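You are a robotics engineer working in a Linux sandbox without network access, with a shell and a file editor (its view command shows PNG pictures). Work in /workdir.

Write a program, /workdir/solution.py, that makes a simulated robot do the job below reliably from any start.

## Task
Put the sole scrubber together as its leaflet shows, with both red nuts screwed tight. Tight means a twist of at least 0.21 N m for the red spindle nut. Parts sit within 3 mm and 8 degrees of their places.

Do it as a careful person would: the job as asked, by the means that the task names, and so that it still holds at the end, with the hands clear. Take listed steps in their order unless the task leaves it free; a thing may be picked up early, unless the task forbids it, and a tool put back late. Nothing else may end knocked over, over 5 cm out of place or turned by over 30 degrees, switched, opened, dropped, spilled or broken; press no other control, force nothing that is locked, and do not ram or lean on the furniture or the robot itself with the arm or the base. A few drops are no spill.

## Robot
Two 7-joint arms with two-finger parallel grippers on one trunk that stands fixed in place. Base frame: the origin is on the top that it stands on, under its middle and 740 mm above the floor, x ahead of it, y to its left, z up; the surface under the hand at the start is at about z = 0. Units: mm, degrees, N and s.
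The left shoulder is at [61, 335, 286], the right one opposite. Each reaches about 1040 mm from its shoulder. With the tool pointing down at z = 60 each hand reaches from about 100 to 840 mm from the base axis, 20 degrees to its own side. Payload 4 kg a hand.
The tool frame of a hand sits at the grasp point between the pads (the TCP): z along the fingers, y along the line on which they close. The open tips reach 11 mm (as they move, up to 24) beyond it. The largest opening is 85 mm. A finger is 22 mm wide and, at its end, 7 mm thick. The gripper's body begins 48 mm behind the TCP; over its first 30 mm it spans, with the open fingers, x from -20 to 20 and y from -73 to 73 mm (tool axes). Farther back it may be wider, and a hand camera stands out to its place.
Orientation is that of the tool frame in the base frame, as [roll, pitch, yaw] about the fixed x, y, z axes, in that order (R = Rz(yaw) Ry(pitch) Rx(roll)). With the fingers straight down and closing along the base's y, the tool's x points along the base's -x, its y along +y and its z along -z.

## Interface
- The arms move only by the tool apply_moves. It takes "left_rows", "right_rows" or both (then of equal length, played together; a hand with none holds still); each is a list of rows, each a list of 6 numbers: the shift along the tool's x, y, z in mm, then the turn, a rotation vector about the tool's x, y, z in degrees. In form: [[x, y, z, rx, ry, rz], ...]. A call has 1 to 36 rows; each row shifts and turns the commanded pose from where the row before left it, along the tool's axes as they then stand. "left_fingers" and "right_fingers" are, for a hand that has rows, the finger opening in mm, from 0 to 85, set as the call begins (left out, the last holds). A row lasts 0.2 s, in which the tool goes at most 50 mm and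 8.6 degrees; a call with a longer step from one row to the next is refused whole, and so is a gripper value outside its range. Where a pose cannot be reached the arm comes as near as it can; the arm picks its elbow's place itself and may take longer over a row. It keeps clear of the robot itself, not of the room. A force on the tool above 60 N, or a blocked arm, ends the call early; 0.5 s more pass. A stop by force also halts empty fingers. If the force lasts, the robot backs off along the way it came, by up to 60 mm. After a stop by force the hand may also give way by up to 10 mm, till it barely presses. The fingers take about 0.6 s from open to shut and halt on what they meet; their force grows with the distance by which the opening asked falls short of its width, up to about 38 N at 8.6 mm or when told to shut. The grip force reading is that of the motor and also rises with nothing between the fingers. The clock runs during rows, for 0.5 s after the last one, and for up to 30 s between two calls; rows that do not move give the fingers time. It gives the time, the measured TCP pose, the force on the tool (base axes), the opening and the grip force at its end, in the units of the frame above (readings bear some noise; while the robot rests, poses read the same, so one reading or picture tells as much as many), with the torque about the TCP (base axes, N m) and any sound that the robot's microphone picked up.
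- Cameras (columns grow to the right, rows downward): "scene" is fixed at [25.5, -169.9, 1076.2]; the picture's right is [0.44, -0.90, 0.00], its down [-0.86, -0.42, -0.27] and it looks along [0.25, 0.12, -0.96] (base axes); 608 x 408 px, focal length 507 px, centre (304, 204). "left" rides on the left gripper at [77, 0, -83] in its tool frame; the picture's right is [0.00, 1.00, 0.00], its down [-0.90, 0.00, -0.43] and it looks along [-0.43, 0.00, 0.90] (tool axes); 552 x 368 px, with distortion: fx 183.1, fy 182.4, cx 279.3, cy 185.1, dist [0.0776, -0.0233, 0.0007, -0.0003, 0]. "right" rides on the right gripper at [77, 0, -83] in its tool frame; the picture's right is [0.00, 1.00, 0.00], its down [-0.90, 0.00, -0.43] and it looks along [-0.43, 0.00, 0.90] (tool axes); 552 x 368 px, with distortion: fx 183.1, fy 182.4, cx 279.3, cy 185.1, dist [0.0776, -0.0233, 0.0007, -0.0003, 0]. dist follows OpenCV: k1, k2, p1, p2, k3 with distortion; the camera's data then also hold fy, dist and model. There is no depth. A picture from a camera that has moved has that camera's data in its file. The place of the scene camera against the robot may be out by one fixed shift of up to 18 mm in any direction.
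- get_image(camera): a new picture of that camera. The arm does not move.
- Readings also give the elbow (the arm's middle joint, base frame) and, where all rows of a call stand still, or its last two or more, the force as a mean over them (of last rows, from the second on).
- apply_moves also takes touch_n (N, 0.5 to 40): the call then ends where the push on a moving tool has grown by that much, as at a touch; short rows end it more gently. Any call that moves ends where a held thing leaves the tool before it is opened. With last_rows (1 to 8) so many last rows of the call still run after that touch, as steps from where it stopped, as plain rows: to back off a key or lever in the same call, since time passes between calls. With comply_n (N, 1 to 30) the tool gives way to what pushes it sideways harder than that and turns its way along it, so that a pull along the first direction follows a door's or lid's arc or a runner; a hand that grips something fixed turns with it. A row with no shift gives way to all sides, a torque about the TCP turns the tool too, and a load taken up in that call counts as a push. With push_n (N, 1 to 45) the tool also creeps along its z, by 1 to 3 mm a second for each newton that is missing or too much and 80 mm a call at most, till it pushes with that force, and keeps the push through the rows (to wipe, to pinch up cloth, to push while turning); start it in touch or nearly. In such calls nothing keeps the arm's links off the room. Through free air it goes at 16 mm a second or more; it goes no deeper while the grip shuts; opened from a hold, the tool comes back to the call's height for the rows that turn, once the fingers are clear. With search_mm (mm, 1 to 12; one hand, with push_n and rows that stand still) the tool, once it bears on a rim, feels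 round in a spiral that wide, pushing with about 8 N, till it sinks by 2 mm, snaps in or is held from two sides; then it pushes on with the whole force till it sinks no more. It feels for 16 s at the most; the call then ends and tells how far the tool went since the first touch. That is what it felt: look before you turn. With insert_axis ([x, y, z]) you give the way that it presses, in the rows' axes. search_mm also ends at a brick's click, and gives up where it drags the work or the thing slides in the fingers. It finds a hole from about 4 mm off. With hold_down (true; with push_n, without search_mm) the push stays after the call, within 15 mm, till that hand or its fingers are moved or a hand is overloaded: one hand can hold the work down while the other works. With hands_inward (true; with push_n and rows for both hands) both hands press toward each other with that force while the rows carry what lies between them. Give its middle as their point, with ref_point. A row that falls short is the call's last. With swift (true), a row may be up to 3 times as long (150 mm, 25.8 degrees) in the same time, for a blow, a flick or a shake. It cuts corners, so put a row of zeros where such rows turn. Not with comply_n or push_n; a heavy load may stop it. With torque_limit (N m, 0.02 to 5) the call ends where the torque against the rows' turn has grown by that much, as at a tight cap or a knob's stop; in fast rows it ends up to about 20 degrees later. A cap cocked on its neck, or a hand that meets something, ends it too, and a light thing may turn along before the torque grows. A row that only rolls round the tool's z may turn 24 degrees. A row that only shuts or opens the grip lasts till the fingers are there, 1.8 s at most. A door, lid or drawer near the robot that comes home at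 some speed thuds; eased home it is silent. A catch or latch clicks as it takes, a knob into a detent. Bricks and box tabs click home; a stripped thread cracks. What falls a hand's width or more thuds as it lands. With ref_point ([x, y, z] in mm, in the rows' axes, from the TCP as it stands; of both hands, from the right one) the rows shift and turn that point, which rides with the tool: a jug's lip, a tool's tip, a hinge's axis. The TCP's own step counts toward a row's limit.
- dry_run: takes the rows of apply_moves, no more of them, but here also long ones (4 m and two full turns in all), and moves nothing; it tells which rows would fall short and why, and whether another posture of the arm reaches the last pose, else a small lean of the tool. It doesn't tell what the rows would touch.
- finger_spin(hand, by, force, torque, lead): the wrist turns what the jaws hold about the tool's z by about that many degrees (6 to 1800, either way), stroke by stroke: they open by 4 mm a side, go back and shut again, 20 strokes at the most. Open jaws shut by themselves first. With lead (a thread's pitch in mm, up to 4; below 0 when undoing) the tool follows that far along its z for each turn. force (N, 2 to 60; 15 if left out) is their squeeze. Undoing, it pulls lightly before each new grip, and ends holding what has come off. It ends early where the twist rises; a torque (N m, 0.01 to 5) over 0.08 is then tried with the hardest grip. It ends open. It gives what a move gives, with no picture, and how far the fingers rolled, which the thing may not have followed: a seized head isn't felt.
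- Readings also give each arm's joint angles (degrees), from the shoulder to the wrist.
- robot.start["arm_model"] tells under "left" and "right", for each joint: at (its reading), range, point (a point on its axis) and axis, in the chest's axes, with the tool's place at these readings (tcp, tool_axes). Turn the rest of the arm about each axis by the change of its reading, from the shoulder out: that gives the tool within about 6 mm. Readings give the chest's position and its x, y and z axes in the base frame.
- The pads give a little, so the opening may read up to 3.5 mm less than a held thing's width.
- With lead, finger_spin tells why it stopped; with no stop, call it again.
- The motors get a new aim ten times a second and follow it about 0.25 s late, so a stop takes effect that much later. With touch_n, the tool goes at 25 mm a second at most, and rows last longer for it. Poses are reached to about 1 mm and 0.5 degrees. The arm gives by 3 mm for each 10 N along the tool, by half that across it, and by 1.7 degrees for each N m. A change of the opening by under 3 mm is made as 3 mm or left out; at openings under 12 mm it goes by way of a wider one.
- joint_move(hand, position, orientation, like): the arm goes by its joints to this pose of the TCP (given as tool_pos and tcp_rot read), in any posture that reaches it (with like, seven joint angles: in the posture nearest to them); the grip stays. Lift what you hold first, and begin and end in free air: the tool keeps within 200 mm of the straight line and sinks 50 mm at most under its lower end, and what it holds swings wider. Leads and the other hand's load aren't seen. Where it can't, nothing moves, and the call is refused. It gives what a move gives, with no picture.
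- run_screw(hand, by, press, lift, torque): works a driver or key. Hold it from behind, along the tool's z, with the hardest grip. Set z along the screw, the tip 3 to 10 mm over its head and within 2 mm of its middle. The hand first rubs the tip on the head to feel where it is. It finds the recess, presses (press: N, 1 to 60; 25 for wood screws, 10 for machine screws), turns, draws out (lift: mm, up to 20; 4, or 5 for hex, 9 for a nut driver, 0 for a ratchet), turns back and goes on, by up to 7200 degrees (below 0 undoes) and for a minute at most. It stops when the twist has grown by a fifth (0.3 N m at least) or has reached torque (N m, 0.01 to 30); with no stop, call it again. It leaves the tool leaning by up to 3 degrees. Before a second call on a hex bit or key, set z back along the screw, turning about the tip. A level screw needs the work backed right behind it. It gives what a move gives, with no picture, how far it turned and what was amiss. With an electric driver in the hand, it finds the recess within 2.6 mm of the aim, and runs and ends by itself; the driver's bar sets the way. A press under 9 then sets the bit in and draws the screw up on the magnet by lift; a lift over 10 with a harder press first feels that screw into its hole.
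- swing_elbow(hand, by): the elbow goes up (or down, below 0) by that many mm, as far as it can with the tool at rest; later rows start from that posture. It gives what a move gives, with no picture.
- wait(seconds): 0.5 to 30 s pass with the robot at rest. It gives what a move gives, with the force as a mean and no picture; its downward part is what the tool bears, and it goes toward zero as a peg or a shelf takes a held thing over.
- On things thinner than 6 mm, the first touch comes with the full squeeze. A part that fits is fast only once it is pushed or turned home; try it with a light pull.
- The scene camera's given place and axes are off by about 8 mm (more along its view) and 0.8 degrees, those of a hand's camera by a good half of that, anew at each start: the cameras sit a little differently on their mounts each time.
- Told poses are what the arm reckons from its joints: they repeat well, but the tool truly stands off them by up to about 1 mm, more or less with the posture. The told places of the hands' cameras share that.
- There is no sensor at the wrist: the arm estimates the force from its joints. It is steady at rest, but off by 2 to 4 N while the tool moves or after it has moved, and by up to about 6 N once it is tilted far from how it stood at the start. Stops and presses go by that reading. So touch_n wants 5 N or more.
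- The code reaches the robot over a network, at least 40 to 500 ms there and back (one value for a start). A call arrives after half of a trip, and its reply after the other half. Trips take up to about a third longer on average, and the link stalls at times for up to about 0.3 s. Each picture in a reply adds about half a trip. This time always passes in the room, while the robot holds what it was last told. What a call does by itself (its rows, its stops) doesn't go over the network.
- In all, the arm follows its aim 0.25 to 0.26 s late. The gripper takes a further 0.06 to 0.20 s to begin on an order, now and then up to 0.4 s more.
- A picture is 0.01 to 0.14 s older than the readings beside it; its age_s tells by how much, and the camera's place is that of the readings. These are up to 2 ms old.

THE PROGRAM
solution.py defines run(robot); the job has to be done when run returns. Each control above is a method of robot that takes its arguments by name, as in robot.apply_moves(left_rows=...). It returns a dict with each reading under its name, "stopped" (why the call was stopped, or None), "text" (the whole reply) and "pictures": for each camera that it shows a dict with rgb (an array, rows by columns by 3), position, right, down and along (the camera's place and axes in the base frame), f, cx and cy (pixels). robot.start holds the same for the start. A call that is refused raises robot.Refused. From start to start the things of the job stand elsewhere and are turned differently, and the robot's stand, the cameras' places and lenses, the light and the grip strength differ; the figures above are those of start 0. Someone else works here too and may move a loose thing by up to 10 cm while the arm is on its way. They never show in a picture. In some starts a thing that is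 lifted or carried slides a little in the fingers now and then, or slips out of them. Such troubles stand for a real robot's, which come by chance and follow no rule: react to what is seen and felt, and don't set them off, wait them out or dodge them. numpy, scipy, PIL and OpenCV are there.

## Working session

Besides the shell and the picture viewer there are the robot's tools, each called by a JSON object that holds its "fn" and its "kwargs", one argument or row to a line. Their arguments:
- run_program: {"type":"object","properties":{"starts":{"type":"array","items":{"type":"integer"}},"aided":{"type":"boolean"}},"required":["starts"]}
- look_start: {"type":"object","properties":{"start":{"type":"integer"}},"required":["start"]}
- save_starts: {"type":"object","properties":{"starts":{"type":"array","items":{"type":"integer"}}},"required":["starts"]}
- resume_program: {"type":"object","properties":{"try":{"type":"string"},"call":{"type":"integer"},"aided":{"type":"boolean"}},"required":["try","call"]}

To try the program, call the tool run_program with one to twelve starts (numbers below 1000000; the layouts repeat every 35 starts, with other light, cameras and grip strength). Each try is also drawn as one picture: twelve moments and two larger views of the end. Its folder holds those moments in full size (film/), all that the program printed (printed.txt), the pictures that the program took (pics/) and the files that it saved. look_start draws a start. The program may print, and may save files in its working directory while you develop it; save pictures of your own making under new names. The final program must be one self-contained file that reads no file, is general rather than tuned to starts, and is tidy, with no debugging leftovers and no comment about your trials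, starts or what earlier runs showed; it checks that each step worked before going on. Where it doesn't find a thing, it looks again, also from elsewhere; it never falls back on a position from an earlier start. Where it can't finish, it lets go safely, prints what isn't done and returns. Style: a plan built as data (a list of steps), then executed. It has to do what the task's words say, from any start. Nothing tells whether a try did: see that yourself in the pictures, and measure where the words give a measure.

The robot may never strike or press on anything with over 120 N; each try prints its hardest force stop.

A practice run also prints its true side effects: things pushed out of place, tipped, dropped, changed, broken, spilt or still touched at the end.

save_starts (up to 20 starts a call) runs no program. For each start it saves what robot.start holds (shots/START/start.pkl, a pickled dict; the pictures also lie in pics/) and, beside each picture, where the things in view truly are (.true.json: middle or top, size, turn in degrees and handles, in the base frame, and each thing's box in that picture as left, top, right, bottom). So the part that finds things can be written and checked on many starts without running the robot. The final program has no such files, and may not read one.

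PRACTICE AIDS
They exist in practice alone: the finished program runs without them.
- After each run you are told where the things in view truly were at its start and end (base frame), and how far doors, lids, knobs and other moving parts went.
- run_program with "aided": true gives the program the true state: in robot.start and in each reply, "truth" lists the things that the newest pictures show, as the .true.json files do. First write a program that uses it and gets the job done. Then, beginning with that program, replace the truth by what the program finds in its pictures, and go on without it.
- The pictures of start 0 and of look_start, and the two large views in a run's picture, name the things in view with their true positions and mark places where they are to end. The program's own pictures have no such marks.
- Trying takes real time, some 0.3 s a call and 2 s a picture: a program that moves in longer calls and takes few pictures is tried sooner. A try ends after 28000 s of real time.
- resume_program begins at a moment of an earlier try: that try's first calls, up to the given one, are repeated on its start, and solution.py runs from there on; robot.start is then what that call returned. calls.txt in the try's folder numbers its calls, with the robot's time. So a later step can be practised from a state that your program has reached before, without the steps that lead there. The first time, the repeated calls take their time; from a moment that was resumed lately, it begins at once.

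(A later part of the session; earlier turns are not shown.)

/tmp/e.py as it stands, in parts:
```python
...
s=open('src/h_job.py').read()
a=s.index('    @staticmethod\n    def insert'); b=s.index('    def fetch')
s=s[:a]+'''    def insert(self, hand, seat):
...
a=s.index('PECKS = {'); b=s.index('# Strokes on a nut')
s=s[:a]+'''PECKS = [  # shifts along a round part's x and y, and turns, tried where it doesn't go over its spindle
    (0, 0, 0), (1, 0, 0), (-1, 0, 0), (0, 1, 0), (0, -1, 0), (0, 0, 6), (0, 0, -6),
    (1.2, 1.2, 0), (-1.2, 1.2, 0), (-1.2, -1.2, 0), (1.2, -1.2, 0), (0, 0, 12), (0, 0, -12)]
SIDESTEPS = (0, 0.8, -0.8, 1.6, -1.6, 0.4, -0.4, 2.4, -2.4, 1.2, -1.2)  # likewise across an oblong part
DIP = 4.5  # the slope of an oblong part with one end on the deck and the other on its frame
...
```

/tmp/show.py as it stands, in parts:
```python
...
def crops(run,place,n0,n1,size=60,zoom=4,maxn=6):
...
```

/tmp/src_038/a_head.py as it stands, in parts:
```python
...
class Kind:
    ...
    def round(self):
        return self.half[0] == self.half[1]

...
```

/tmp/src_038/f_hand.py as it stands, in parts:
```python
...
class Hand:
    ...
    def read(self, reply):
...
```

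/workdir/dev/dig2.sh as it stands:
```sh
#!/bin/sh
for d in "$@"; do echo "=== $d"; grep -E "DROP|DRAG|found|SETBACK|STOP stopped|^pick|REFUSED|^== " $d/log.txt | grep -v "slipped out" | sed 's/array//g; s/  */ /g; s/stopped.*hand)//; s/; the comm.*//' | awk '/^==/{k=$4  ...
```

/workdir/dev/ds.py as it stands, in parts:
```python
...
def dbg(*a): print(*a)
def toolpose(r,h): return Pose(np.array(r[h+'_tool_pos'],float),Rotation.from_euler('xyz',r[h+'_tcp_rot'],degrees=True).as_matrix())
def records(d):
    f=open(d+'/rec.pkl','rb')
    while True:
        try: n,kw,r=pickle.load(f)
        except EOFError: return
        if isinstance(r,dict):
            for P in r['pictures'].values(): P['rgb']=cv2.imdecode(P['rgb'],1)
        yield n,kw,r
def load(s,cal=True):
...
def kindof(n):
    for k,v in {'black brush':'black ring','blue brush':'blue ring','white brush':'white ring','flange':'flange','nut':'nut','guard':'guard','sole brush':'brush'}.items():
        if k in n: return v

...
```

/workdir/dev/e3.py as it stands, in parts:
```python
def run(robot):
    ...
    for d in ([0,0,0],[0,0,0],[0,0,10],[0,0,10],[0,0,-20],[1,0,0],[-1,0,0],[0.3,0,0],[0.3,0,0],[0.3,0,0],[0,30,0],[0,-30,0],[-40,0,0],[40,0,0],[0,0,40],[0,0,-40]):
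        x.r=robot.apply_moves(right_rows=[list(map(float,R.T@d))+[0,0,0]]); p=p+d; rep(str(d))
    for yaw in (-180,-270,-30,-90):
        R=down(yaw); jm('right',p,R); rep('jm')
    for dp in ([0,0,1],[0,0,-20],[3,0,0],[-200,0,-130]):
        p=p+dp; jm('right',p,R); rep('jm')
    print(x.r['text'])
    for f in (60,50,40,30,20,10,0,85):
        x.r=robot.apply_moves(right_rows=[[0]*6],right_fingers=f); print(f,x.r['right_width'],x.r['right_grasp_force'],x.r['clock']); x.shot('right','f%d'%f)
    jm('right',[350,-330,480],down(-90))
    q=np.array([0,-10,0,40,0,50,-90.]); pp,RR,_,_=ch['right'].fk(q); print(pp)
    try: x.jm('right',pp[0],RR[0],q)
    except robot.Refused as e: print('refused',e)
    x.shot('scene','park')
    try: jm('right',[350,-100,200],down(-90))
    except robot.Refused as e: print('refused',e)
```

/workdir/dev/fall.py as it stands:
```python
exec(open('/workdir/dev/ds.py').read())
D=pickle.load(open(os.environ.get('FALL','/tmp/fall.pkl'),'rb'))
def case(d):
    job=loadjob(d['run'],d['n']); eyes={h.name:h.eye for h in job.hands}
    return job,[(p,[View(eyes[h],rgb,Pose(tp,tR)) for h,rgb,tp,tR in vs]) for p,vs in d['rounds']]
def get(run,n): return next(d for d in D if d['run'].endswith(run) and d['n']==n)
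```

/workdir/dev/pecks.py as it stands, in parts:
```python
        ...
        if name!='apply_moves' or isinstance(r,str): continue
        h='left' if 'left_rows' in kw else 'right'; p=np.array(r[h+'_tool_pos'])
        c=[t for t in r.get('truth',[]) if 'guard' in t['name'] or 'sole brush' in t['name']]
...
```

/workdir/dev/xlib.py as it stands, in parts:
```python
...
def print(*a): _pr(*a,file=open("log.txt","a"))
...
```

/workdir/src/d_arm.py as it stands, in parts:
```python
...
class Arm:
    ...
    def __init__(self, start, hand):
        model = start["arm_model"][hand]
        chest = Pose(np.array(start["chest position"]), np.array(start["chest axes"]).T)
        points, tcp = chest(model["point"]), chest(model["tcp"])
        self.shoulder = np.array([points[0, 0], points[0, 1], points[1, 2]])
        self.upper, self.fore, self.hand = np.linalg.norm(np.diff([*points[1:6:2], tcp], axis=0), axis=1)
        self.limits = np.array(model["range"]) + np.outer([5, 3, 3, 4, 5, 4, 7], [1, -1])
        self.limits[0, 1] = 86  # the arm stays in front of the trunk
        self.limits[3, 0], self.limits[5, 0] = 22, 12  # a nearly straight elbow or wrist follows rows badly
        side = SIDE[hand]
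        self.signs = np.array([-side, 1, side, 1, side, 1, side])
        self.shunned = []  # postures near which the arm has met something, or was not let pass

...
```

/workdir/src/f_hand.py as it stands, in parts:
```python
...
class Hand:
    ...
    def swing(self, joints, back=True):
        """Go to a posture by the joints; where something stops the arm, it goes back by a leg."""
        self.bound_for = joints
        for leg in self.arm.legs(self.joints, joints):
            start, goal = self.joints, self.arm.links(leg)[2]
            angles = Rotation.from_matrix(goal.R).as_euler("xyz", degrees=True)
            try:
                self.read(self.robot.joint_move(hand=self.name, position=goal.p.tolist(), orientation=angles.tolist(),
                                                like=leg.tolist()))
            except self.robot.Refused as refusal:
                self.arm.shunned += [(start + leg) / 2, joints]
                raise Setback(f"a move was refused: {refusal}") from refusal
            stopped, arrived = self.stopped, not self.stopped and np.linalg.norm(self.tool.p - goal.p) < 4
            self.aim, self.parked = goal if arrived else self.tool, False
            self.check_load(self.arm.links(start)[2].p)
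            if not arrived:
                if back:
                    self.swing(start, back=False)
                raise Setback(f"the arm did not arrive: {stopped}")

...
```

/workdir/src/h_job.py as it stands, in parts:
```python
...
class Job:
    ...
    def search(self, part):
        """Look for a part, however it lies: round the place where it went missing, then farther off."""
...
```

```bash
cd /workdir; cat > /tmp/slips.py <<'EOF'
exec(open('/workdir/dev/ds.py').read())
import re
for d in sorted(glob.glob('/workdir/runs/03[3-9]_*')+glob.glob('/workdir/runs/040_*')):
    if not os.path.exists(d+'/log.txt'): continue
    L=open(d+'/log.txt').read().split('\n')
    S=[]
    for i,l in enumerate(L):
        m=re.search(r'#(\d+) t=\S+ SETBACK in (\w+): the (.*) has slipped',l)
        if m and not any('DROP' in x for x in L[max(i-2,0):i]): 
            f=next((x for x in L[i:i+40] if 'found' in x or 'NOT ON' in x and 0 or x.startswith('pick')),'')
            S.append((int(m[1]),m[2],m[3],f))
    if not S: continue
    R={}
    f=open(d+'/rec.pkl','rb'); n=0
    want={k for s in S for k in range(s[0]-4,s[0]+2)}
    while n<=max(want):
        try: x=pickle.load(f)
        except EOFError: break
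        if n in want: R[n]=x
        n+=1
    for n,where,name,fnd in S:
        k=n-1 if R[n-1][0] in('joint_move',) or R[n][1].get('left_fingers',R[n][1].get('right_fingers')) is None else n-1
        for k in (n,n-1,n-2):
            nm,kw,r=R[k]
            if isinstance(r,dict) and r.get('stopped'): break
        else: k=n-1; nm,kw,r=R[k]
        h=kw.get('hand') or ('left' if 'left_rows' in kw else 'right')
        pr=R[k-1][2] if isinstance(R[k-1][2],dict) and h+'_tool_pos' in R[k-1][2] else R[k-2][2]
        if h+'_tool_pos' not in r: print(d,n,nm); continue
        t=[t for t in r.get('truth',[]) if kindof(t['name'])==name]
        print(os.path.basename(d),n,where,name,nm[:5],'from',np.array(pr.get(h+'_tool_pos',[])).round(),'at',np.array(r[h+'_tool_pos']).round(),'goal',np.array(kw.get('position',[])).round(),'rot',np.array(r[h+'_tcp_rot']).round(),(r['stopped'] or '')[:30],'|',re.sub(r'array|\s+',' ',fnd)[:95])
EOF
python /tmp/slips.py 2>&1 | cut -c1-290
```

```text
033_start1 121 pick brush apply from [ 455. -279.   48.] at [ 456. -279.   73.] goal [] rot [180.  -0.  62.] stopped in row 1 (right hand): | #132 found ( ([ 459.69, -279.02, 16. ]),  ([-0., -0., 1.]),  ([-0.38, -0.92, -0. ])) truth ([46
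033_start11 330 insert flange apply from [ 427. -101.  148.] at [ 428. -100.  152.] goal [] rot [180.   0.  23.] stopped in row 5 (right hand): | #406 found None truth None
033_start11 424 travel flange joint from [ 410. -292.  175.] at [ 429. -100.  205.] goal [ 429. -100.  206.] rot [180.  -0.  -9.] stopped (right hand): the held | #476 found ( ([483.36, -74.82, 54.14]),  ([0., 0., 1.]),  ([0.99, 0.16, 0. ])) truth ([483.0, -
033_start11 546 set_down flange apply from [240.  80. 175.] at [240.  80.  67.] goal [] rot [-180.    0.   64.] stopped in row 5 (right hand): | #559 found ( ([239.33, 76.31, 4.5 ]),  ([0., 0., 1.]),  ([0.87, 0.5 , 0. ])) truth ([239.0, 76.
033_start3 102 travel flange joint from [383. 266. 176.] at [396. 243. 178.] goal [421. 181. 186.] rot [ 180.   -6. -118.] stopped (left hand): the held  | #113 found ( ([400.41, 245.08, 4.5 ]),  ([0., 0., 1.]),  ([0.99, 0.17, 0. ])) truth ([400.0, 24
035_start11 232 travel blue ring joint from [ 439. -380.  174.] at [ 495. -155.  192.] goal [428.  61. 203.] rot [-179.    0.   33.] stopped (right hand): the held | #275 found ( ([ 215.48, -488.9 , 27.5 ]),  ([-1., 0., 0.]),  ([ 0., -0., -1.])) truth ([215.0, 
035_start13 379 pick guard apply from [449. 259. 102.] at [449. 259. 139.] goal [] rot [-180.    0.  -84.] stopped in row 2 (left hand):  | #398 found ( ([449.66, 256.61, 31. ]),  ([0., 0., 1.]),  ([ 0.11, -0.99, 0. ])) truth ([449.0, 
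035_start18 385 pick flange apply from [ 378. -437.   62.] at [ 377. -437.  134.] goal [] rot [180.   0.  35.] stopped in row 3 (right hand): | #406 found ( ([ 351.36, -419.36, 4.5 ]),  ([0., 0., 1.]),  ([0.97, 0.23, 0. ])) truth ([352.0, 
035_start18 469 pick guard apply from [201. 244. 103.] at [201. 245. 204.] goal [] rot [-180.  -20. -153.] stopped in row 4 (right hand): | #501 found ( ([227.64, 203.21, 6.79]),  ([-0. , 0.99, -0.14]),  ([ 0.9 , 0.44, -0. ])) truth ([
035_start36 350 pick flange apply from [215. -15.  62.] at [215. -15. 175.] goal [] rot [180.   0.  65.] stopped in row 4 (right hand): | #370 found ( ([218.11, -15.23, 4.5 ]),  ([0., 0., 1.]),  ([ 0.99, -0.16, 0. ])) truth ([217.0, 
035_start36 494 travel guard joint from [ 203. -239.  216.] at [367. -81. 237.] goal [428. 115. 245.] rot [180.   0.  -6.] stopped (left hand): the held  | #531 found ( ([ 161.05, -149.64, 6.79]),  ([-0. , 0.99, -0.14]),  ([-0.02, -1. , -0. ])) truth 
035_start36 574 pick guard apply from [ 268. -103.   92.] at [ 268. -104.  175.] goal [] rot [-180.  -40. -150.] stopped in row 3 (left hand):  | #606 found ( ([ 259.75, -108.78, 45. ]),  ([-1., -0., 0.]),  ([ 0., 0., -1.])) truth ([259.0, -
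035_start37 129 pick brush apply from [247. -96.  49.] at [222. -96.  73.] goal [] rot [180.  -0. -13.] stopped in row 2 (left hand):  | #150 found ( ([231.15, -94.48, 16. ]),  ([-0., -0., 1.]),  ([ 0.99, -0.17, -0. ])) truth ([231.
035_start37 461 pick guard apply from [289. 360.  79.] at [271. 342. 104.] goal [] rot [180. -20.  88.]  | #485 found ( ([269.7 , 344.42, 31. ]),  ([0., 0., 1.]),  ([0.05, 1. , 0. ])) truth ([270.0, 344
035_start46 204 pick blue ring apply from [547. 262.  61.] at [546. 261.  97.] goal [] rot [-180.    0.  -55.] stopped in row 2 (left hand):  | #224 found ( ([545.89, 261.44, 9. ]),  ([0., 0., 1.]),  ([ 0.92, -0.39, 0. ])) truth ([546.0, 2
035_start6 355 pick guard apply from [334. 235. 102.] at [334. 235. 167.] goal [] rot [-180.    0.   60.] stopped in row 3 (right hand): | #378 found ( ([333.66, 234.85, 31. ]),  ([0., 0., 1.]),  ([-0.51, -0.86, 0. ])) truth ([334.0, 
035_start6 394 travel guard joint from [ 182. -186.  215.] at [ 305. -188.  231.] goal [ 428. -155.  245.] rot [-180.   -0.  -23.] stopped (left hand): the held  | #432 found ( ([ 205.67, -270.48, 6.79]),  ([ 0. , 0.99, -0.14]),  ([ 1. , -0.09, 0. ])) truth (
035_start8 253 pick white ring apply from [ 509. -464.   61.] at [ 509. -464.  141.] goal [] rot [-180.    0.  -70.] stopped in row 3 (right hand): | #275 found ( ([ 509.48, -463.79, 9. ]),  ([0., 0., 1.]),  ([ 0.81, -0.59, 0. ])) truth ([509.0,
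036_start41 118 travel flange joint from [194.  90. 175.] at [289.  44. 185.] goal [ 428. -100.  205.] rot [180.   0.  62.] stopped (right hand): the held | #141 found ( ([319.65, 59.94, 4.5 ]),  ([0., 0., 1.]),  ([0.98, 0.19, 0. ])) truth ([320.0, 60.
036_start41 189 insert flange apply from [433.  54. 184.] at [433.  54. 176.] goal [] rot [180.  10.  38.] stopped in row 6 (right hand): | #283 found ( ([ 239.58, -487.94, 13.98]),  ([0., 0., 1.]),  ([ 0.86, -0.52, 0. ])) truth ([239.
036_start41 476 travel black ring joint from [167. 200. 174.] at [234. 138. 172.] goal [296.  52. 189.] rot [-172.    2.   65.] stopped (right hand): the held | #500 found ( ([218.27, 149.86, 9. ]),  ([0., 0., 1.]),  ([0.99, 0.17, 0. ])) truth ([218.0, 150
036_start41 624 travel blue ring joint from [ 384. -390.  175.] at [ 422. -299.  181.] goal [ 431. -253.  185.] rot [-180.   -2.  -67.] stopped (right hand): the held | #645 found ( ([ 428.23, -338.4 , 9. ]),  ([0., 0., 1.]),  ([0.99, 0.12, 0. ])) truth ([428.0, -
036_start41 693 travel blue ring joint from [ 429. -100.  200.] at [271. 135. 184.] goal [160. 200. 174.] rot [-180.    0.   90.] stopped (right hand): the held | #738 found ( ([550.47, 276.08, 27.5 ]),  ([-1., -0., 0.]),  ([-0., -0., -1.])) truth ([281.0, 1
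036_start42 1195 recover blue ring apply from [424. -40. 108.] at [418. -41. 115.] goal [] rot [180. -31.  11.] stopped in row 2 (left hand):  | 
036_start45 104 travel flange joint from [273.  13. 176.] at [322.  19. 185.] goal [427.  60. 205.] rot [180.  -0. -36.] stopped (left hand): the held  | #124 found ( ([319.46, 19.51, 4.5 ]),  ([0., 0., 1.]),  ([0.75, 0.66, 0. ])) truth ([321.0, 19.
036_start47 931 travel guard joint from [ 185. -200.  215.] at [333. -21. 230.] goal [344.   7. 234.] rot [-163.   -2.   31.] stopped (left hand): the held  | #966 found ( ([307.89, -76.12, 6.79]),  ([-0. , 0.99, -0.14]),  ([-0.11, -0.99, -0. ])) truth (
036_start52 373 pick blue ring apply from [410. 155.  61.] at [410. 156.  78.] goal [] rot [180.   0.  55.] stopped in row 1 (right hand): | #397 found ( ([410.67, 155.82, 9. ]),  ([0., 0., 1.]),  ([0.9 , 0.44, 0. ])) truth ([411.0, 156
036_start52 673 pick flange apply from [254.  14.  62.] at [255.  15. 116.] goal [] rot [180.   0. 175.] stopped in row 2 (right hand): | #694 found ( ([254.22, 14.57, 4.5 ]),  ([0., 0., 1.]),  ([0.88, 0.48, 0. ])) truth ([254.0, 15.
036_start54 702 set_down black ring apply from [360. 160. 174.] at [360. 160.  66.] goal [] rot [-180.  -10.   67.] stopped in row 5 (right hand): | #727 found ( ([381.55, 221.99, 9. ]),  ([0., 0., 1.]),  ([ 0.97, -0.26, 0. ])) truth ([381.0, 2
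037_start36 421 pick white ring apply from [ 402. -379.   61.] at [ 401. -379.  142.] goal [] rot [180.   0. -10.] stopped in row 3 (right hand): | #452 found ( ([ 400.49, -379. , 9. ]),  ([0., 0., 1.]),  ([0.99, 0.1 , 0. ])) truth ([401.0, -3
037_start37 134 pick flange apply from [ 256. -299.   63.] at [ 256. -299.  137.] goal [] rot [-180.   -0.  -75.] stopped in row 3 (left hand):  | #168 found ( ([ 265.53, -302.13, 4.5 ]),  ([-0., 0., 1.]),  ([ 1., -0., -0.])) truth ([266.0, -
037_start37 482 pick black ring apply from [238.  67.  60.] at [238.  66. 132.] goal [] rot [-180.    0.  -35.] stopped in row 3 (right hand): | #514 found ( ([225.7 , 52.19, 9. ]),  ([-0., 0., 1.]),  ([-0., -1., -0.])) truth ([226.0, 52.0,
037_start37 900 pick flange apply from [ 316. -199.   64.] at [ 316. -199.  177.] goal [] rot [180.  10.  25.] stopped in row 4 (right hand): | #930 found ( ([ 312.97, -196.26, 4.5 ]),  ([-0., 0., 1.]),  ([ 0.26, 0.97, -0. ])) truth ([313.
037_start41 681 pick guard apply from [422. 212.  39.] at [422. 213.  62.] goal [] rot [ 172.   20. -147.] stopped in row 1 (right hand): | #715 found ( ([420.93, 217.69, 6.79]),  ([ 0. , 0.99, -0.14]),  ([0.81, 0.59, 0. ])) truth ([42
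037_start41 728 pick guard apply from [430. 220.  64.] at [430. 220. 105.] goal [] rot [ 171.  -30. -140.] stopped in row 2 (left hand):  | #759 found ( ([433.89, 201.47, 6.79]),  ([ 0. , 0.99, -0.14]),  ([0.93, 0.38, 0. ])) truth ([43
037_start45 424 pick black ring apply from [189. 290.  62.] at [189. 290.  92.] goal [] rot [180.  20.  15.] stopped in row 2 (right hand): | #457 found ( ([187.3, 288.8, 9. ]),  ([-0., 0., 1.]),  ([-0.71, 0.71, -0. ])) truth ([188.0, 28
037_start45 556 pick blue ring apply from [386. 194.  61.] at [386. 194. 173.] goal [] rot [-180.    0.   60.] stopped in row 4 (right hand): | #589 found ( ([388.26, 195.59, 9. ]),  ([-0., 0., 1.]),  ([ 0.99, 0.13, -0. ])) truth ([389.0, 
037_start47 924 pick guard apply from [ 274. -184.   62.] at [ 273. -184.  172.] goal [] rot [-170.   39.  -45.] stopped in row 4 (right hand): | #956 found ( ([ 260.35, -185.06, 6.79]),  ([-0. , 0.99, -0.14]),  ([ 0.63, -0.78, -0. ])) truth
037_start54 890 travel guard joint from [ 271. -298.  176.] at [ 274. -267.  175.] goal [181. 153. 196.] rot [172.  15.  60.] stopped (right hand): the held | #920 found ( ([ 277.36, -269.92, 6.79]),  ([ 0. , 0.99, -0.14]),  ([-0.41, -0.91, 0. ])) truth 
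038_start70 205 pick guard apply from [424. 278.  73.] at [424. 278. 199.] goal [] rot [-170.  -40.  116.] stopped in row 5 (left hand):  | #237 found ( ([465.08, 318.43, 6.79]),  ([-0. , 0.99, -0.14]),  ([ 0.69, -0.73, -0. ])) truth (
038_start72 277 pick guard apply from [290. 364.  79.] at [277. 352.  96.] goal [] rot [-180.  -10.   87.] stopped in row 2 (right hand): | #311 found ( ([284.94, 360.16, 31. ]),  ([0., 0., 1.]),  ([-0.05, -1. , 0. ])) truth ([285.0, 3
038_start72 642 set_down guard apply from [ 369. -344.  197.] at [ 369. -343.  165.] goal [] rot [-180.  -60. -120.] stopped in row 2 (left hand):  | #677 found ( ([ 361.08, -359.42, 31. ]),  ([0., 0., 1.]),  ([-0.49, -0.87, 0. ])) truth ([361.0
038_start77 391 travel guard joint from [ 394. -323.  252.] at [ 412. -293.  251.] goal [417.  15. 246.] rot [177.  36. 110.] stopped (right hand): the held | #421 found ( ([ 350.43, -321.61, 6.79]),  ([ 0. , 0.99, -0.14]),  ([ 0.75, -0.67, 0. ])) truth 
038_start77 790 travel nut joint from [161. 164. 178.] at [ 424. -160.  207.] goal [ 428. -200.  208.] rot [-180.   -0.   16.] stopped (right hand): the held | #901 found ( ([ 500.38, -323.51, 7. ]),  ([-0., 0., -1.]),  ([ 0.59, 0.8 , -0. ])) truth ([501.
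038_start77 1179 travel nut joint from [ 428. -209.  100.] at [ 436. -207.  201.] goal [ 428. -211.  261.] rot [-177.  -60.  -77.] stopped (right hand): the held | #1213 found ( ([ 459.46, -358.16, 7. ]),  ([0., 0., 1.]),  ([0.01, 1. , 0. ])) truth ([460.0, -
038_start79 345 travel guard joint from [177. 126. 214.] at [154. 102. 178.] goal [179. 120. 195.] rot [180. -42. 165.] stopped (right hand): the held | #378 found ( ([260.91, 93.68, 26.52]),  ([ 0.33, -0.94, -0.11]),  ([ 0.17, -0.93, 0.33])) truth
039_start105 206 travel black ring joint from [ 376. -238.  245.] at [ 401. -173.  224.] goal [ 403. -170.  223.] rot [-180.    4.   -6.] stopped (right hand): the held | #237 found ( ([ 367.42, -247.13, 9. ]),  ([-0., 0., 1.]),  ([ 0.25, -0.97, -0. ])) truth ([367.
039_start106 297 pick flange apply from [177. 212.  37.] at [202. 212.  62.] goal [] rot [-180.   -0.   80.] stopped in row 2 (right hand): | #331 found ( ([199.18, 211.61, 4.5 ]),  ([-0., 0., 1.]),  ([ 0.01, 1. , -0. ])) truth ([199.0, 
039_start109 100 travel flange joint from [ 197. -214.  175.] at [430.  60. 205.] goal [430.  59. 205.] rot [180.   0. -33.] stopped (left hand): the held  | #210 found None truth None
039_start110 76 pick flange apply from [ 226. -176.   63.] at [ 226. -176.  175.] goal [] rot [-180.    0.  -65.] stopped in row 4 (left hand):  | #109 found ( ([ 226.3, -175.7, 4.5]),  ([0., 0., 1.]),  ([-0.84, -0.54, 0. ])) truth ([226.0, -
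039_start110 276 travel blue ring joint from [484. 227. 173.] at [456. 117. 193.] goal [429.  59. 204.] rot [-180.    0.  -32.] stopped (left hand): the held  | #308 found ( ([478.92, 308.18, 9. ]),  ([-0., 0., 1.]),  ([-0.93, -0.38, -0. ])) truth ([479.0,
040_start117 341 travel flange joint from [224. 284. 175.] at [314. 221. 188.] goal [429.  59. 205.] rot [180.  -0.  42.] stopped (right hand): the held | #375 found ( ([301.27, 221.49, 4.5 ]),  ([-0., 0., 1.]),  ([ 0.28, -0.96, -0. ])) truth ([302.0
040_start119 257 pick white ring apply from [ 290. -141.   61.] at [ 290. -142.  127.] goal [] rot [-180.   -0.  -45.] stopped in row 3 (left hand):  | #290 found ( ([ 289.53, -140.31, 9. ]),  ([-0., 0., 1.]),  ([ 0.6, -0.8, -0. ])) truth ([289.0,
040_start119 309 travel white ring joint from [435. 298. 174.] at [478. 185. 186.] goal [ 429. -101.  203.] rot [-180.    0.  -32.] stopped (left hand): the held  | #338 found ( ([475.38, 194.54, 9. ]),  ([0., 0., 1.]),  ([ 0.99, -0.13, 0. ])) truth ([475.0, 1
040_start121 121 travel flange joint from [257.  17. 175.] at [364. -36. 197.] goal [427. -50. 205.] rot [180.   0. -69.] stopped (left hand): the held  | #150 found ( ([265.73, -33.19, 4.5 ]),  ([-0., 0., 1.]),  ([ 0.24, 0.97, -0. ])) truth ([267.0,
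040_start121 170 pick flange apply from [158. 120.  62.] at [159. 121. 175.] goal [] rot [-180.    0.   80.] stopped in row 4 (right hand): | #206 found ( ([157.91, 122.82, 4.5 ]),  ([0., 0., 1.]),  ([-0.97, 0.25, 0. ])) truth ([158.0, 1
040_start121 247 pick flange apply from [158. 121.  63.] at [158. 122.  82.] goal [] rot [180.   0. -30.] stopped in row 1 (right hand): | #284 found ( ([157.86, 122.29, 4.5 ]),  ([0., 0., 1.]),  ([0.25, 0.97, 0. ])) truth ([158.0, 12
040_start122 229 travel black ring joint from [ 523. -379.  173.] at [ 507. -324.  180.] goal [ 378. -150.  204.] rot [180.  -0. -32.] stopped (right hand): the held | #262 found ( ([ 522.24, -345.93, 9. ]),  ([0., 0., 1.]),  ([ 0.7 , -0.71, 0. ])) truth ([522.0,
040_start122 682 travel nut joint from [  59. -186.  178.] at [334. -42. 205.] goal [378.  15. 209.] rot [180. -30. -97.] stopped (left hand): the held  | #805 found None truth None
040_start123 156 insert flange apply from [378.  10. 172.] at [378.   9. 126.] goal [] rot [180.  -0.  12.] stopped in row 24 (right hand) | pick left [ 127. -220. 0.] up [0. 0. 1.] axis 1 yaw 264 lean -10 spare 16.0 gap 21.0
```

```bash
cd /workdir; ls runs/040_start122 runs/040_start122/film | head -30; cat src/e_map.py
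```

```text
runs/040_start122:
calls.txt
film
film.png
jobs
log.txt
pics
printed.txt
rec.pkl
solution.py

runs/040_start122/film:
00_0s.png
01_108s.png
02_261s.png
03_667s.png
04_1024s.png
05_1555s.png
06_2128s.png
07_3076s.png
08_3593s.png
09_4430s.png
10_5174s.png
11_6080s.png
# ---------------------------------------------------------------- what stands in the way

class Solid:
    """An upright convex prism with a level or sloping top."""
    berth = 0.0  # the extra room that the arm's bulky joints are given

    def __init__(self, corners, top, slope=(0.0, 0.0), shrink=0.0):
        self.corners = cv2.convexHull(np.asarray(corners, np.float32)[:, :2].copy())[:, 0].astype(float)
        self.normals = unit(np.roll(self.corners, -1, 0) - self.corners)[:, ::-1] * [1, -1]
        self.offsets = (self.normals * self.corners).sum(1) - shrink
        self.top, self.slope = top, np.array(slope)
        self.middle = np.append(self.corners.mean(0), 0.0)

    @staticmethod
    def box(pose, half, top):
        return Solid(pose([[x * half[0], y * half[1], 0] for x, y in product((-1, 1), (-1, 1))]), top)

    @staticmethod
    def column(middle, radius, top):
        return Solid(circle(radius, 0, 16)[0][:, :2] + middle[:2], top)

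    def distance(self, points):
        side = (points[..., :2] @ self.normals.T - self.offsets).max(-1)
        above = (points[..., 2] - self.top - points[..., :2] @ self.slope) / np.hypot(1, np.linalg.norm(self.slope))
        return np.hypot(np.maximum(side, 0), np.maximum(above, 0)) + np.minimum(np.maximum(side, above), 0)


class Wall(Solid):
    """The solid that fills all beyond a line."""
    berth = 15.0

    def __init__(self, outward, offset):
        along = np.array([-outward[1], outward[0]])
        super().__init__([2000 * a * along + (offset + 2000 * b) * outward for a, b in product((-1, 1), (0, 1))], 3000.0)


class ArmBase(Solid):
    """An arm's base, with the room that the robot keeps round it from a little above the bench."""

    def __init__(self, arm, top):
        super().__init__(circle(51, 0, 16)[0] + arm.shoulder, top)

    def distance(self, points):
        return super().distance(points) - np.interp(points[..., 2], [20, 35, 60], [0, 9, 14])


def part_solid(kind, pose):
    hull = pose(kind.hull)
    return Solid(hull, hull[:, 2].max())


def sweep_heights(views, xs, ys):
    """Points at which the views agree on the pattern that they see, from a sweep of level planes."""
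    shades = [cv2.GaussianBlur(np.log(view.channel("light") + 0.15), (0, 0), 0.7) for view in views]
    levels, agreement = np.arange(0, 280, LEVEL_STEP), []
    for z in levels:
        grid = level_grid(xs, ys, z).astype(np.float32)
        total, squares, count = np.zeros((3, len(xs), len(ys)), np.float32)
        for view, shade in zip(views, shades):
            if view.camera.p[2] > z + 50:
                pattern, seen = view.sample(shade, grid)
                seen = cv2.GaussianBlur(seen.astype(np.float32), (0, 0), 1.5) > 0.999
                pattern -= cv2.GaussianBlur(pattern, (0, 0), 1.5)
                pattern *= seen / np.sqrt(cv2.GaussianBlur(pattern * pattern, (0, 0), 1.8) + 1e-3)
                total, squares, count = total + pattern, squares + pattern * pattern, count + seen
        agreement.append(cv2.GaussianBlur(total * total - squares, (0, 0), 1.8) / np.maximum(count * (count - 1), 12))
    return level_grid(xs, ys, levels[np.argmax(agreement, 0)])[np.max(agreement, 0) > 0.25]


def clusters(points, least):
    """Groups of at least so many points that hang together."""
    cells = np.round((points - points.min(0)) / [2 * CELL, 2 * CELL, LEVEL_STEP]).astype(int)
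    filled = np.zeros(cells.max(0) + 1, bool)
    filled[tuple(cells.T)] = True
    labels = ndimage.label(ndimage.maximum_filter(filled, (7, 7, 4)))[0][tuple(cells.T)]
    return [points[labels == label] for label in np.flatnonzero(np.bincount(labels) >= least)]


def enclose(points):
    """A solid round the points; a leaning board is taken to go on above what was seen of it."""
    level = np.c_[points[:, :2], np.ones(len(points))]
    triples = np.random.default_rng(0).integers(len(points), size=(300, 3))
    planes = (np.linalg.pinv(level[triples]) @ points[triples, 2:])[..., 0]
    fits = np.abs(planes @ level.T - points[:, 2]) < 10
    board = fits[fits.sum(1).argmax()]
    *slope, top = np.linalg.lstsq(level[board], points[board, 2], rcond=None)[0]
    steepness = np.linalg.norm(slope)
    if steepness < 1 or board.mean() < 0.4 or points[board, 2].min() > 40:
        return Solid(points, np.percentile(points[:, 2], 90) + 8, shrink=2.0)
    seen = points[board, :2]
    foot, ridge = (seen + np.outer(z - top - seen @ slope, slope) / steepness ** 2 for z in (0.0, BOARD_Z))
    return Solid(np.r_[foot, ridge], top + 5, slope, shrink=3.0)


def find_walls(marks, inside):
    """Walls that rise from long straight marks on the bench, beyond all the points inside."""
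    walls = []
    while True:
        best = (150, None, None)
        for outward in circle(1, 0, 720)[1][:, :2]:
            beyond = np.sort(marks @ outward)
            beyond = beyond[beyond > (inside @ outward).max()]
            counts = np.searchsorted(beyond, beyond + 14) - np.arange(len(beyond))
            if len(beyond) and counts.max() > best[0]:
                best = (counts.max(), outward, beyond[counts.argmax()] + 7)
        _, outward, offset = best
        if outward is None:
            return walls
        walls.append(Wall(outward, offset))
        marks = marks[marks @ outward < offset - 25]


def map_bench(views, known):
    """Solids for all that the views show besides the known solids: furniture, leaflets and walls."""
    def clear_of(solids, points):
        return points[np.min([solid.distance(points) for solid in solids], 0) > 22]

    points = clear_of(known, sweep_heights(views, np.arange(60, 840, 2 * CELL), np.arange(-680, 680, 2 * CELL)))
    solids = [enclose(group) for group in clusters(points[points[:, 2] > 15], 120)]
    solids = [solid for solid in solids if solid.distance(np.array([k.middle for k in known])).min() > 0]
    inside = np.concatenate([solid.corners for solid in known])
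    unseen = Wall(np.array([1.0, 0.0]), max(inside[:, 0].max() + 80, 700))
    return solids + [unseen] + find_walls(clear_of(solids + [unseen], points[points[:, 2] < 9])[:, :2], inside)
```

View /workdir/runs/040_start122/film.png

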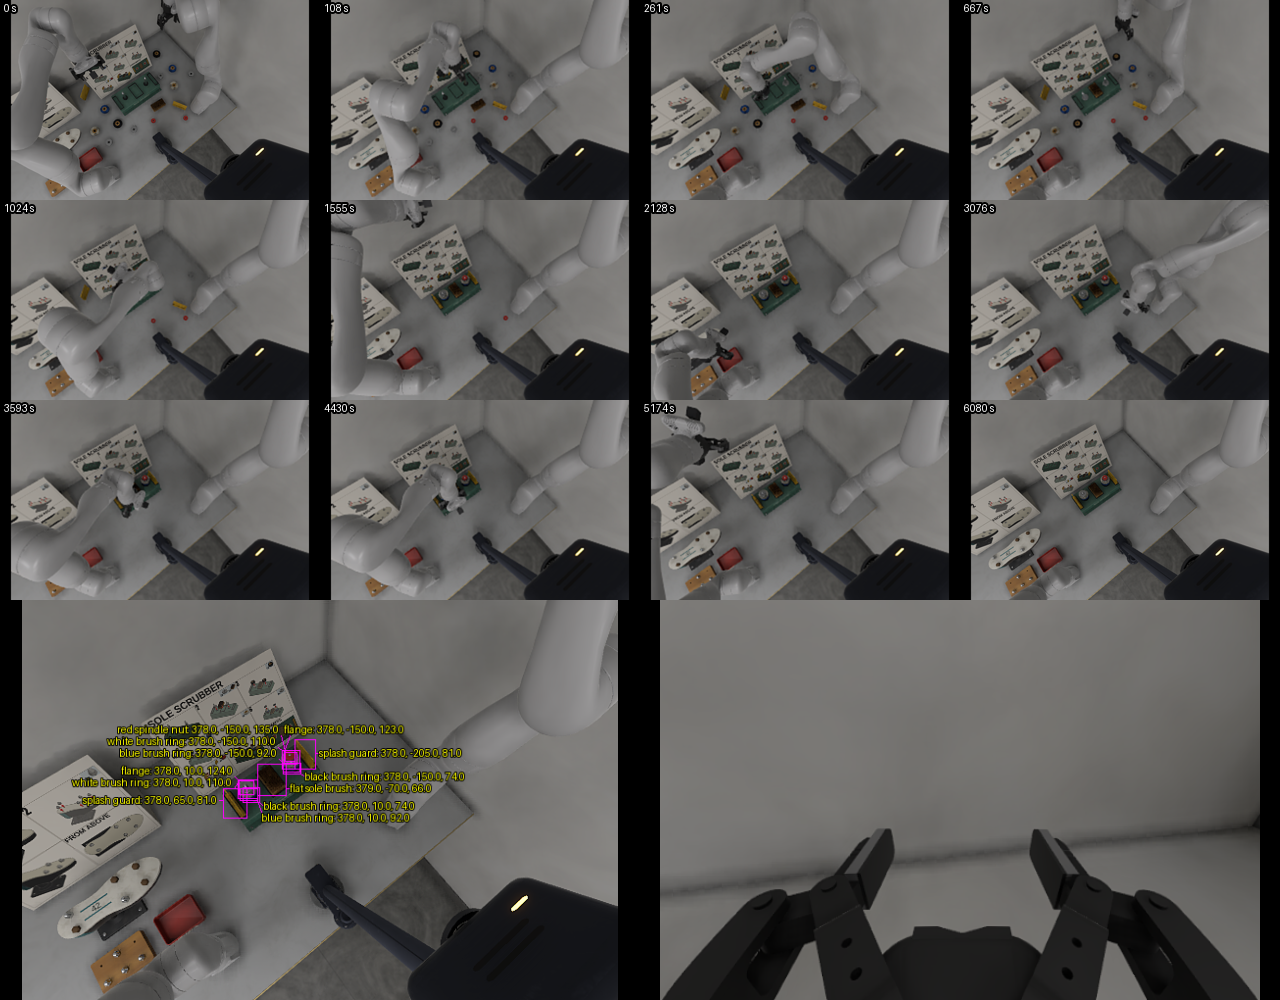

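```bash
cd /workdir; cat /tmp/show.py; cat /tmp/f4.py; ls -la /tmp/fall*.pkl
```

```text
import sys; exec(open('/workdir/dev/ds.py').read())
def crops(run,place,n0,n1,size=60,zoom=4,maxn=6):
    job,V=shots(run); out=[]
    for v in V:
        if n0<=v.n<=n1:
            px=v.locate(np.array([[place]],float))[0,0]
            if 5<px[0]<547 and 5<px[1]<363:
                c=cv2.getRectSubPix(v.rgb,(size,size),(float(px[0]),float(px[1])))
                c=cv2.resize(c,None,fx=zoom,fy=zoom,interpolation=cv2.INTER_CUBIC)
                cv2.putText(c,f'{run[-2:]} {v.n}',(3,14),0,0.5,(255,0,255),1); out.append(c)
    out=out[:maxn]; out+=[np.zeros((size*zoom,size*zoom,3),np.uint8)]*(maxn-len(out))
    return np.hstack(out)
if __name__=='__main__':
    rows=[crops('036_start35',(522,124,33),866,901),crops('036_start45',(524,-9,26),560,585),crops('036_start51',(299,270,27),810,847),
      crops('036_start54',(469,-65,78),1003,1102),crops('036_start41',(239,-492,20),1440,1529),crops('036_start42',(520,-175,17),76,170)]
    cv2.imwrite('/workdir/viz/a.png',np.vstack(rows)[...,::-1])
exec(open('/workdir/dev/fall.py').read())
from multiprocessing import Pool
def one(d):
    if not d['truth']: return ''
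    t=d['truth'][0]; c=np.array(t['centre']); name=d['name']; kind=KINDS[name]
    if os.environ.get('HARD') and (t['tilt']<3 or (kind.period==90 and t['tilt']>177)) and c[2]<35: return ''
    job,R=case(d); t0=time.time(); S=job.bench.solids(job.hands[0],spindles=()); P=None
    K=[p.pose for p in job.bench.parts if p.pose and p.kind.slabs==kind.slabs]
    for i,(place,V) in enumerate(R):
        P=len(V)>1 and next(spot_lost(V,name,*area(place,260),S,K),None)
        if P:
            m=P(kind.middle)
            if i+1<len(R) and np.linalg.norm((R[i+1][0]-m)[:2])<70: P=next(spot_lost(showing(V,m)+R[i+1][1],name,*area(m,60),S,K),P)
            break
    head=f"{d['run'][-2:]} {d['n']} {name} {c} {t['tilt']} round {i}/{len(R)} {time.time()-t0:.0f}s"
    if not P: return 'BAD '+head+' none'
    e=min((P(kind.middle)-u['centre'] for u in d['truth']),key=np.linalg.norm); tilt=np.degrees(np.arccos(np.clip(P.R[2,2],-1,1))); tt=min(t['tilt'],180-t['tilt']) if kind.period==90 else t['tilt']
    return ('BAD ' if np.linalg.norm(e)>4 or abs(tilt-tt)>12 else 'ok  ')+head+f' err {e.round(1)} tilt {tilt:.0f} z {P.R[:,2].round(1)}'
if __name__=='__main__':
    cv2.setNumThreads(1)
    with Pool(2) as p:
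        n=0
        for l in p.imap(one,[d for d in D if len(sys.argv)<2 or d['name'].split()[-1] in sys.argv[1]]):
            n+=l.startswith('ok')
            if l.startswith('BAD') or (l and 'round 0' not in l): print(l,flush=True)
        print(n,'ok')
-rw-r--r-- 1 agent agent 503587098 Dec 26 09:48 /tmp/fall.pkl
-rw-r--r-- 1 agent agent 852917584 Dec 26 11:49 /tmp/fall2.pkl
-rw-r--r-- 1 agent agent 117663563 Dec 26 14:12 /tmp/fall3.pkl
```

```bash
cd /workdir; cat dev/fall.py | head -40; python dev/calls.py 039_start109 100 135 flange | cut -c1-200 | grep image; grep -n "BAD" /tmp/ev_fall*.txt | cut -c1-160
```

```text
exec(open('/workdir/dev/ds.py').read())
D=pickle.load(open(os.environ.get('FALL','/tmp/fall.pkl'),'rb'))
def case(d):
    job=loadjob(d['run'],d['n']); eyes={h.name:h.eye for h in job.hands}
    return job,[(p,[View(eyes[h],rgb,Pose(tp,tR)) for h,rgb,tp,tR in vs]) for p,vs in d['rounds']]
def get(run,n): return next(d for d in D if d['run'].endswith(run) and d['n']==n)
104 image left [([397.0, 86.0, 70.0], 84.0, 90)]
106 image left [([397.0, 86.0, 70.0], 84.0, 90)]
108 image left [([397.0, 86.0, 70.0], 84.0, 90)]
110 image left [([397.0, 86.0, 70.0], 84.0, 90)]
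116 image right [([305.0, -358.0, 5.0], -25.0, 0)]
121 image right [([428.0, -100.0, 61.0], -179.0, 0)]
123 image right [([305.0, -358.0, 5.0], -25.0, 0)]
125 image right [([305.0, -358.0, 5.0], -25.0, 0)]
128 image right [([305.0, -358.0, 5.0], -25.0, 0)]
131 image right [([305.0, -358.0, 5.0], -25.0, 0)]
133 image right [([305.0, -358.0, 5.0], -25.0, 0)]
135 image right [([305.0, -358.0, 5.0], -25.0, 0)]
/tmp/ev_fall.txt:2:BAD 41 201 flange [ 239. -490.   20.] 78 round 7/8 423s none
/tmp/ev_fall.txt:3:BAD 41 1161 flange [ 239. -492.   20.] 81 round 6/7 277s none
/tmp/ev_fall.txt:4:BAD 42 92 flange [ 520. -175.   17.] 138 round 0/7 79s err [ 3.1  0.3 -1.2] tilt 79 z [-1.  -0.2  0.2]
/tmp/ev_fall.txt:5:BAD 45 330 blue ring [524.  -9.  26.] 46 round 0/1 8s err [ 0.1 -0.8 -5. ] tilt 45 z [-0.7 -0.   0.7]
/tmp/ev_fall.txt:7:BAD 52 158 flange [ 392. -113.   59.] 12 round 0/2 38s err [-0.3  1.4 -0.4] tilt 39 z [ 0.  -0.6  0.8]
/tmp/ev_fall.txt:8:BAD 52 738 flange [ 396. -115.   58.] 12 round 0/2 35s err [-0.9  1.7 -0.5] tilt 37 z [ 0.1 -0.6  0.8]
/tmp/ev_fall2.txt:1:BAD 36 538 white ring [417.  22.  77.] 90 round 3/4 54s none
/tmp/ev_fall2.txt:3:BAD 38 420 blue ring [ 483. -122.   78.] 90 round 1/9 40s err [-0.5 -3.5 -7. ] tilt 90 z [0.9 0.4 0. ]
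/tmp/ev_fall2.txt:4:BAD 38 569 blue ring [ 484. -119.   77.] 90 round 7/8 125s none
/tmp/ev_fall2.txt:5:BAD 45 903 flange [  6. -62.  20.] 65 round 5/7 113s err [ 0.9 -1.6 -3.1] tilt 45 z [-0.4 -0.6  0.7]
/tmp/ev_fall2.txt:6:BAD 45 990 flange [  9. -59.  20.] 90 round 8/9 91s none
/tmp/ev_fall2.txt:7:BAD 47 786 flange [339. -11.   9.] 167 round 0/2 33s err [ 0.5 -0.6 -4.5] tilt 0 z [-0. -0.  1.]
/tmp/ev_fall2.txt:8:BAD 49 694 flange [340. -98.   9.] 14 round 0/2 32s err [ 0.7 -0.7 -0.5] tilt 0 z [0. 0. 1.]
/tmp/ev_fall3.txt:1:BAD 48 75 flange [376. -93.  60.] 164 round 0/2 19s err [-0.7  0.2 -1.6] tilt 0 z [-0. -0.  1.]
/tmp/ev_fall3.txt:2:BAD 11 331 flange [ 428. -100.  124.] 0 round 6/7 118s none
/tmp/ev_fall3.txt:4:BAD 09 110 flange [397.  86.  70.] 90 round 8/9 114s none
/tmp/ev_fall3.txt:5:BAD 09 703 flange [396.  84.  70.] 90 round 7/8 106s none
```

```bash
cd /workdir; cat > /tmp/s2.py <<'EOF'
__name__='x'; exec(open('/tmp/show.py').read())
rows=[crops('039_start109',(397,86,70),100,200,size=70,zoom=3),crops('039_start109',(397,86,70),700,800,size=70,zoom=3),crops('037_start36',(417,22,77),530,640,size=70,zoom=3),crops('037_start38',(484,-119,77),565,660,size=70,zoom=3)]
cv2.imwrite('/workdir/viz/a.png',np.vstack(rows)[...,::-1])
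EOF
python /tmp/s2.py
```

```text
Traceback (most recent call last):
  File "/tmp/s2.py", line 1, in <module>
    __name__='x'; exec(open('/tmp/show.py').read())
                  ~~~~^^^^^^^^^^^^^^^^^^^^^^^^^^^^^
  File "<string>", line 1, in <module>
  File "<string>", line 2, in <module>
  File "/workdir/src/f_hand.py", line 11, in <module>
    @dataclass
     ^^^^^^^^^
AttributeError: 'NoneType' object has no attribute '__dict__'. Did you mean: '__dir__'?
```

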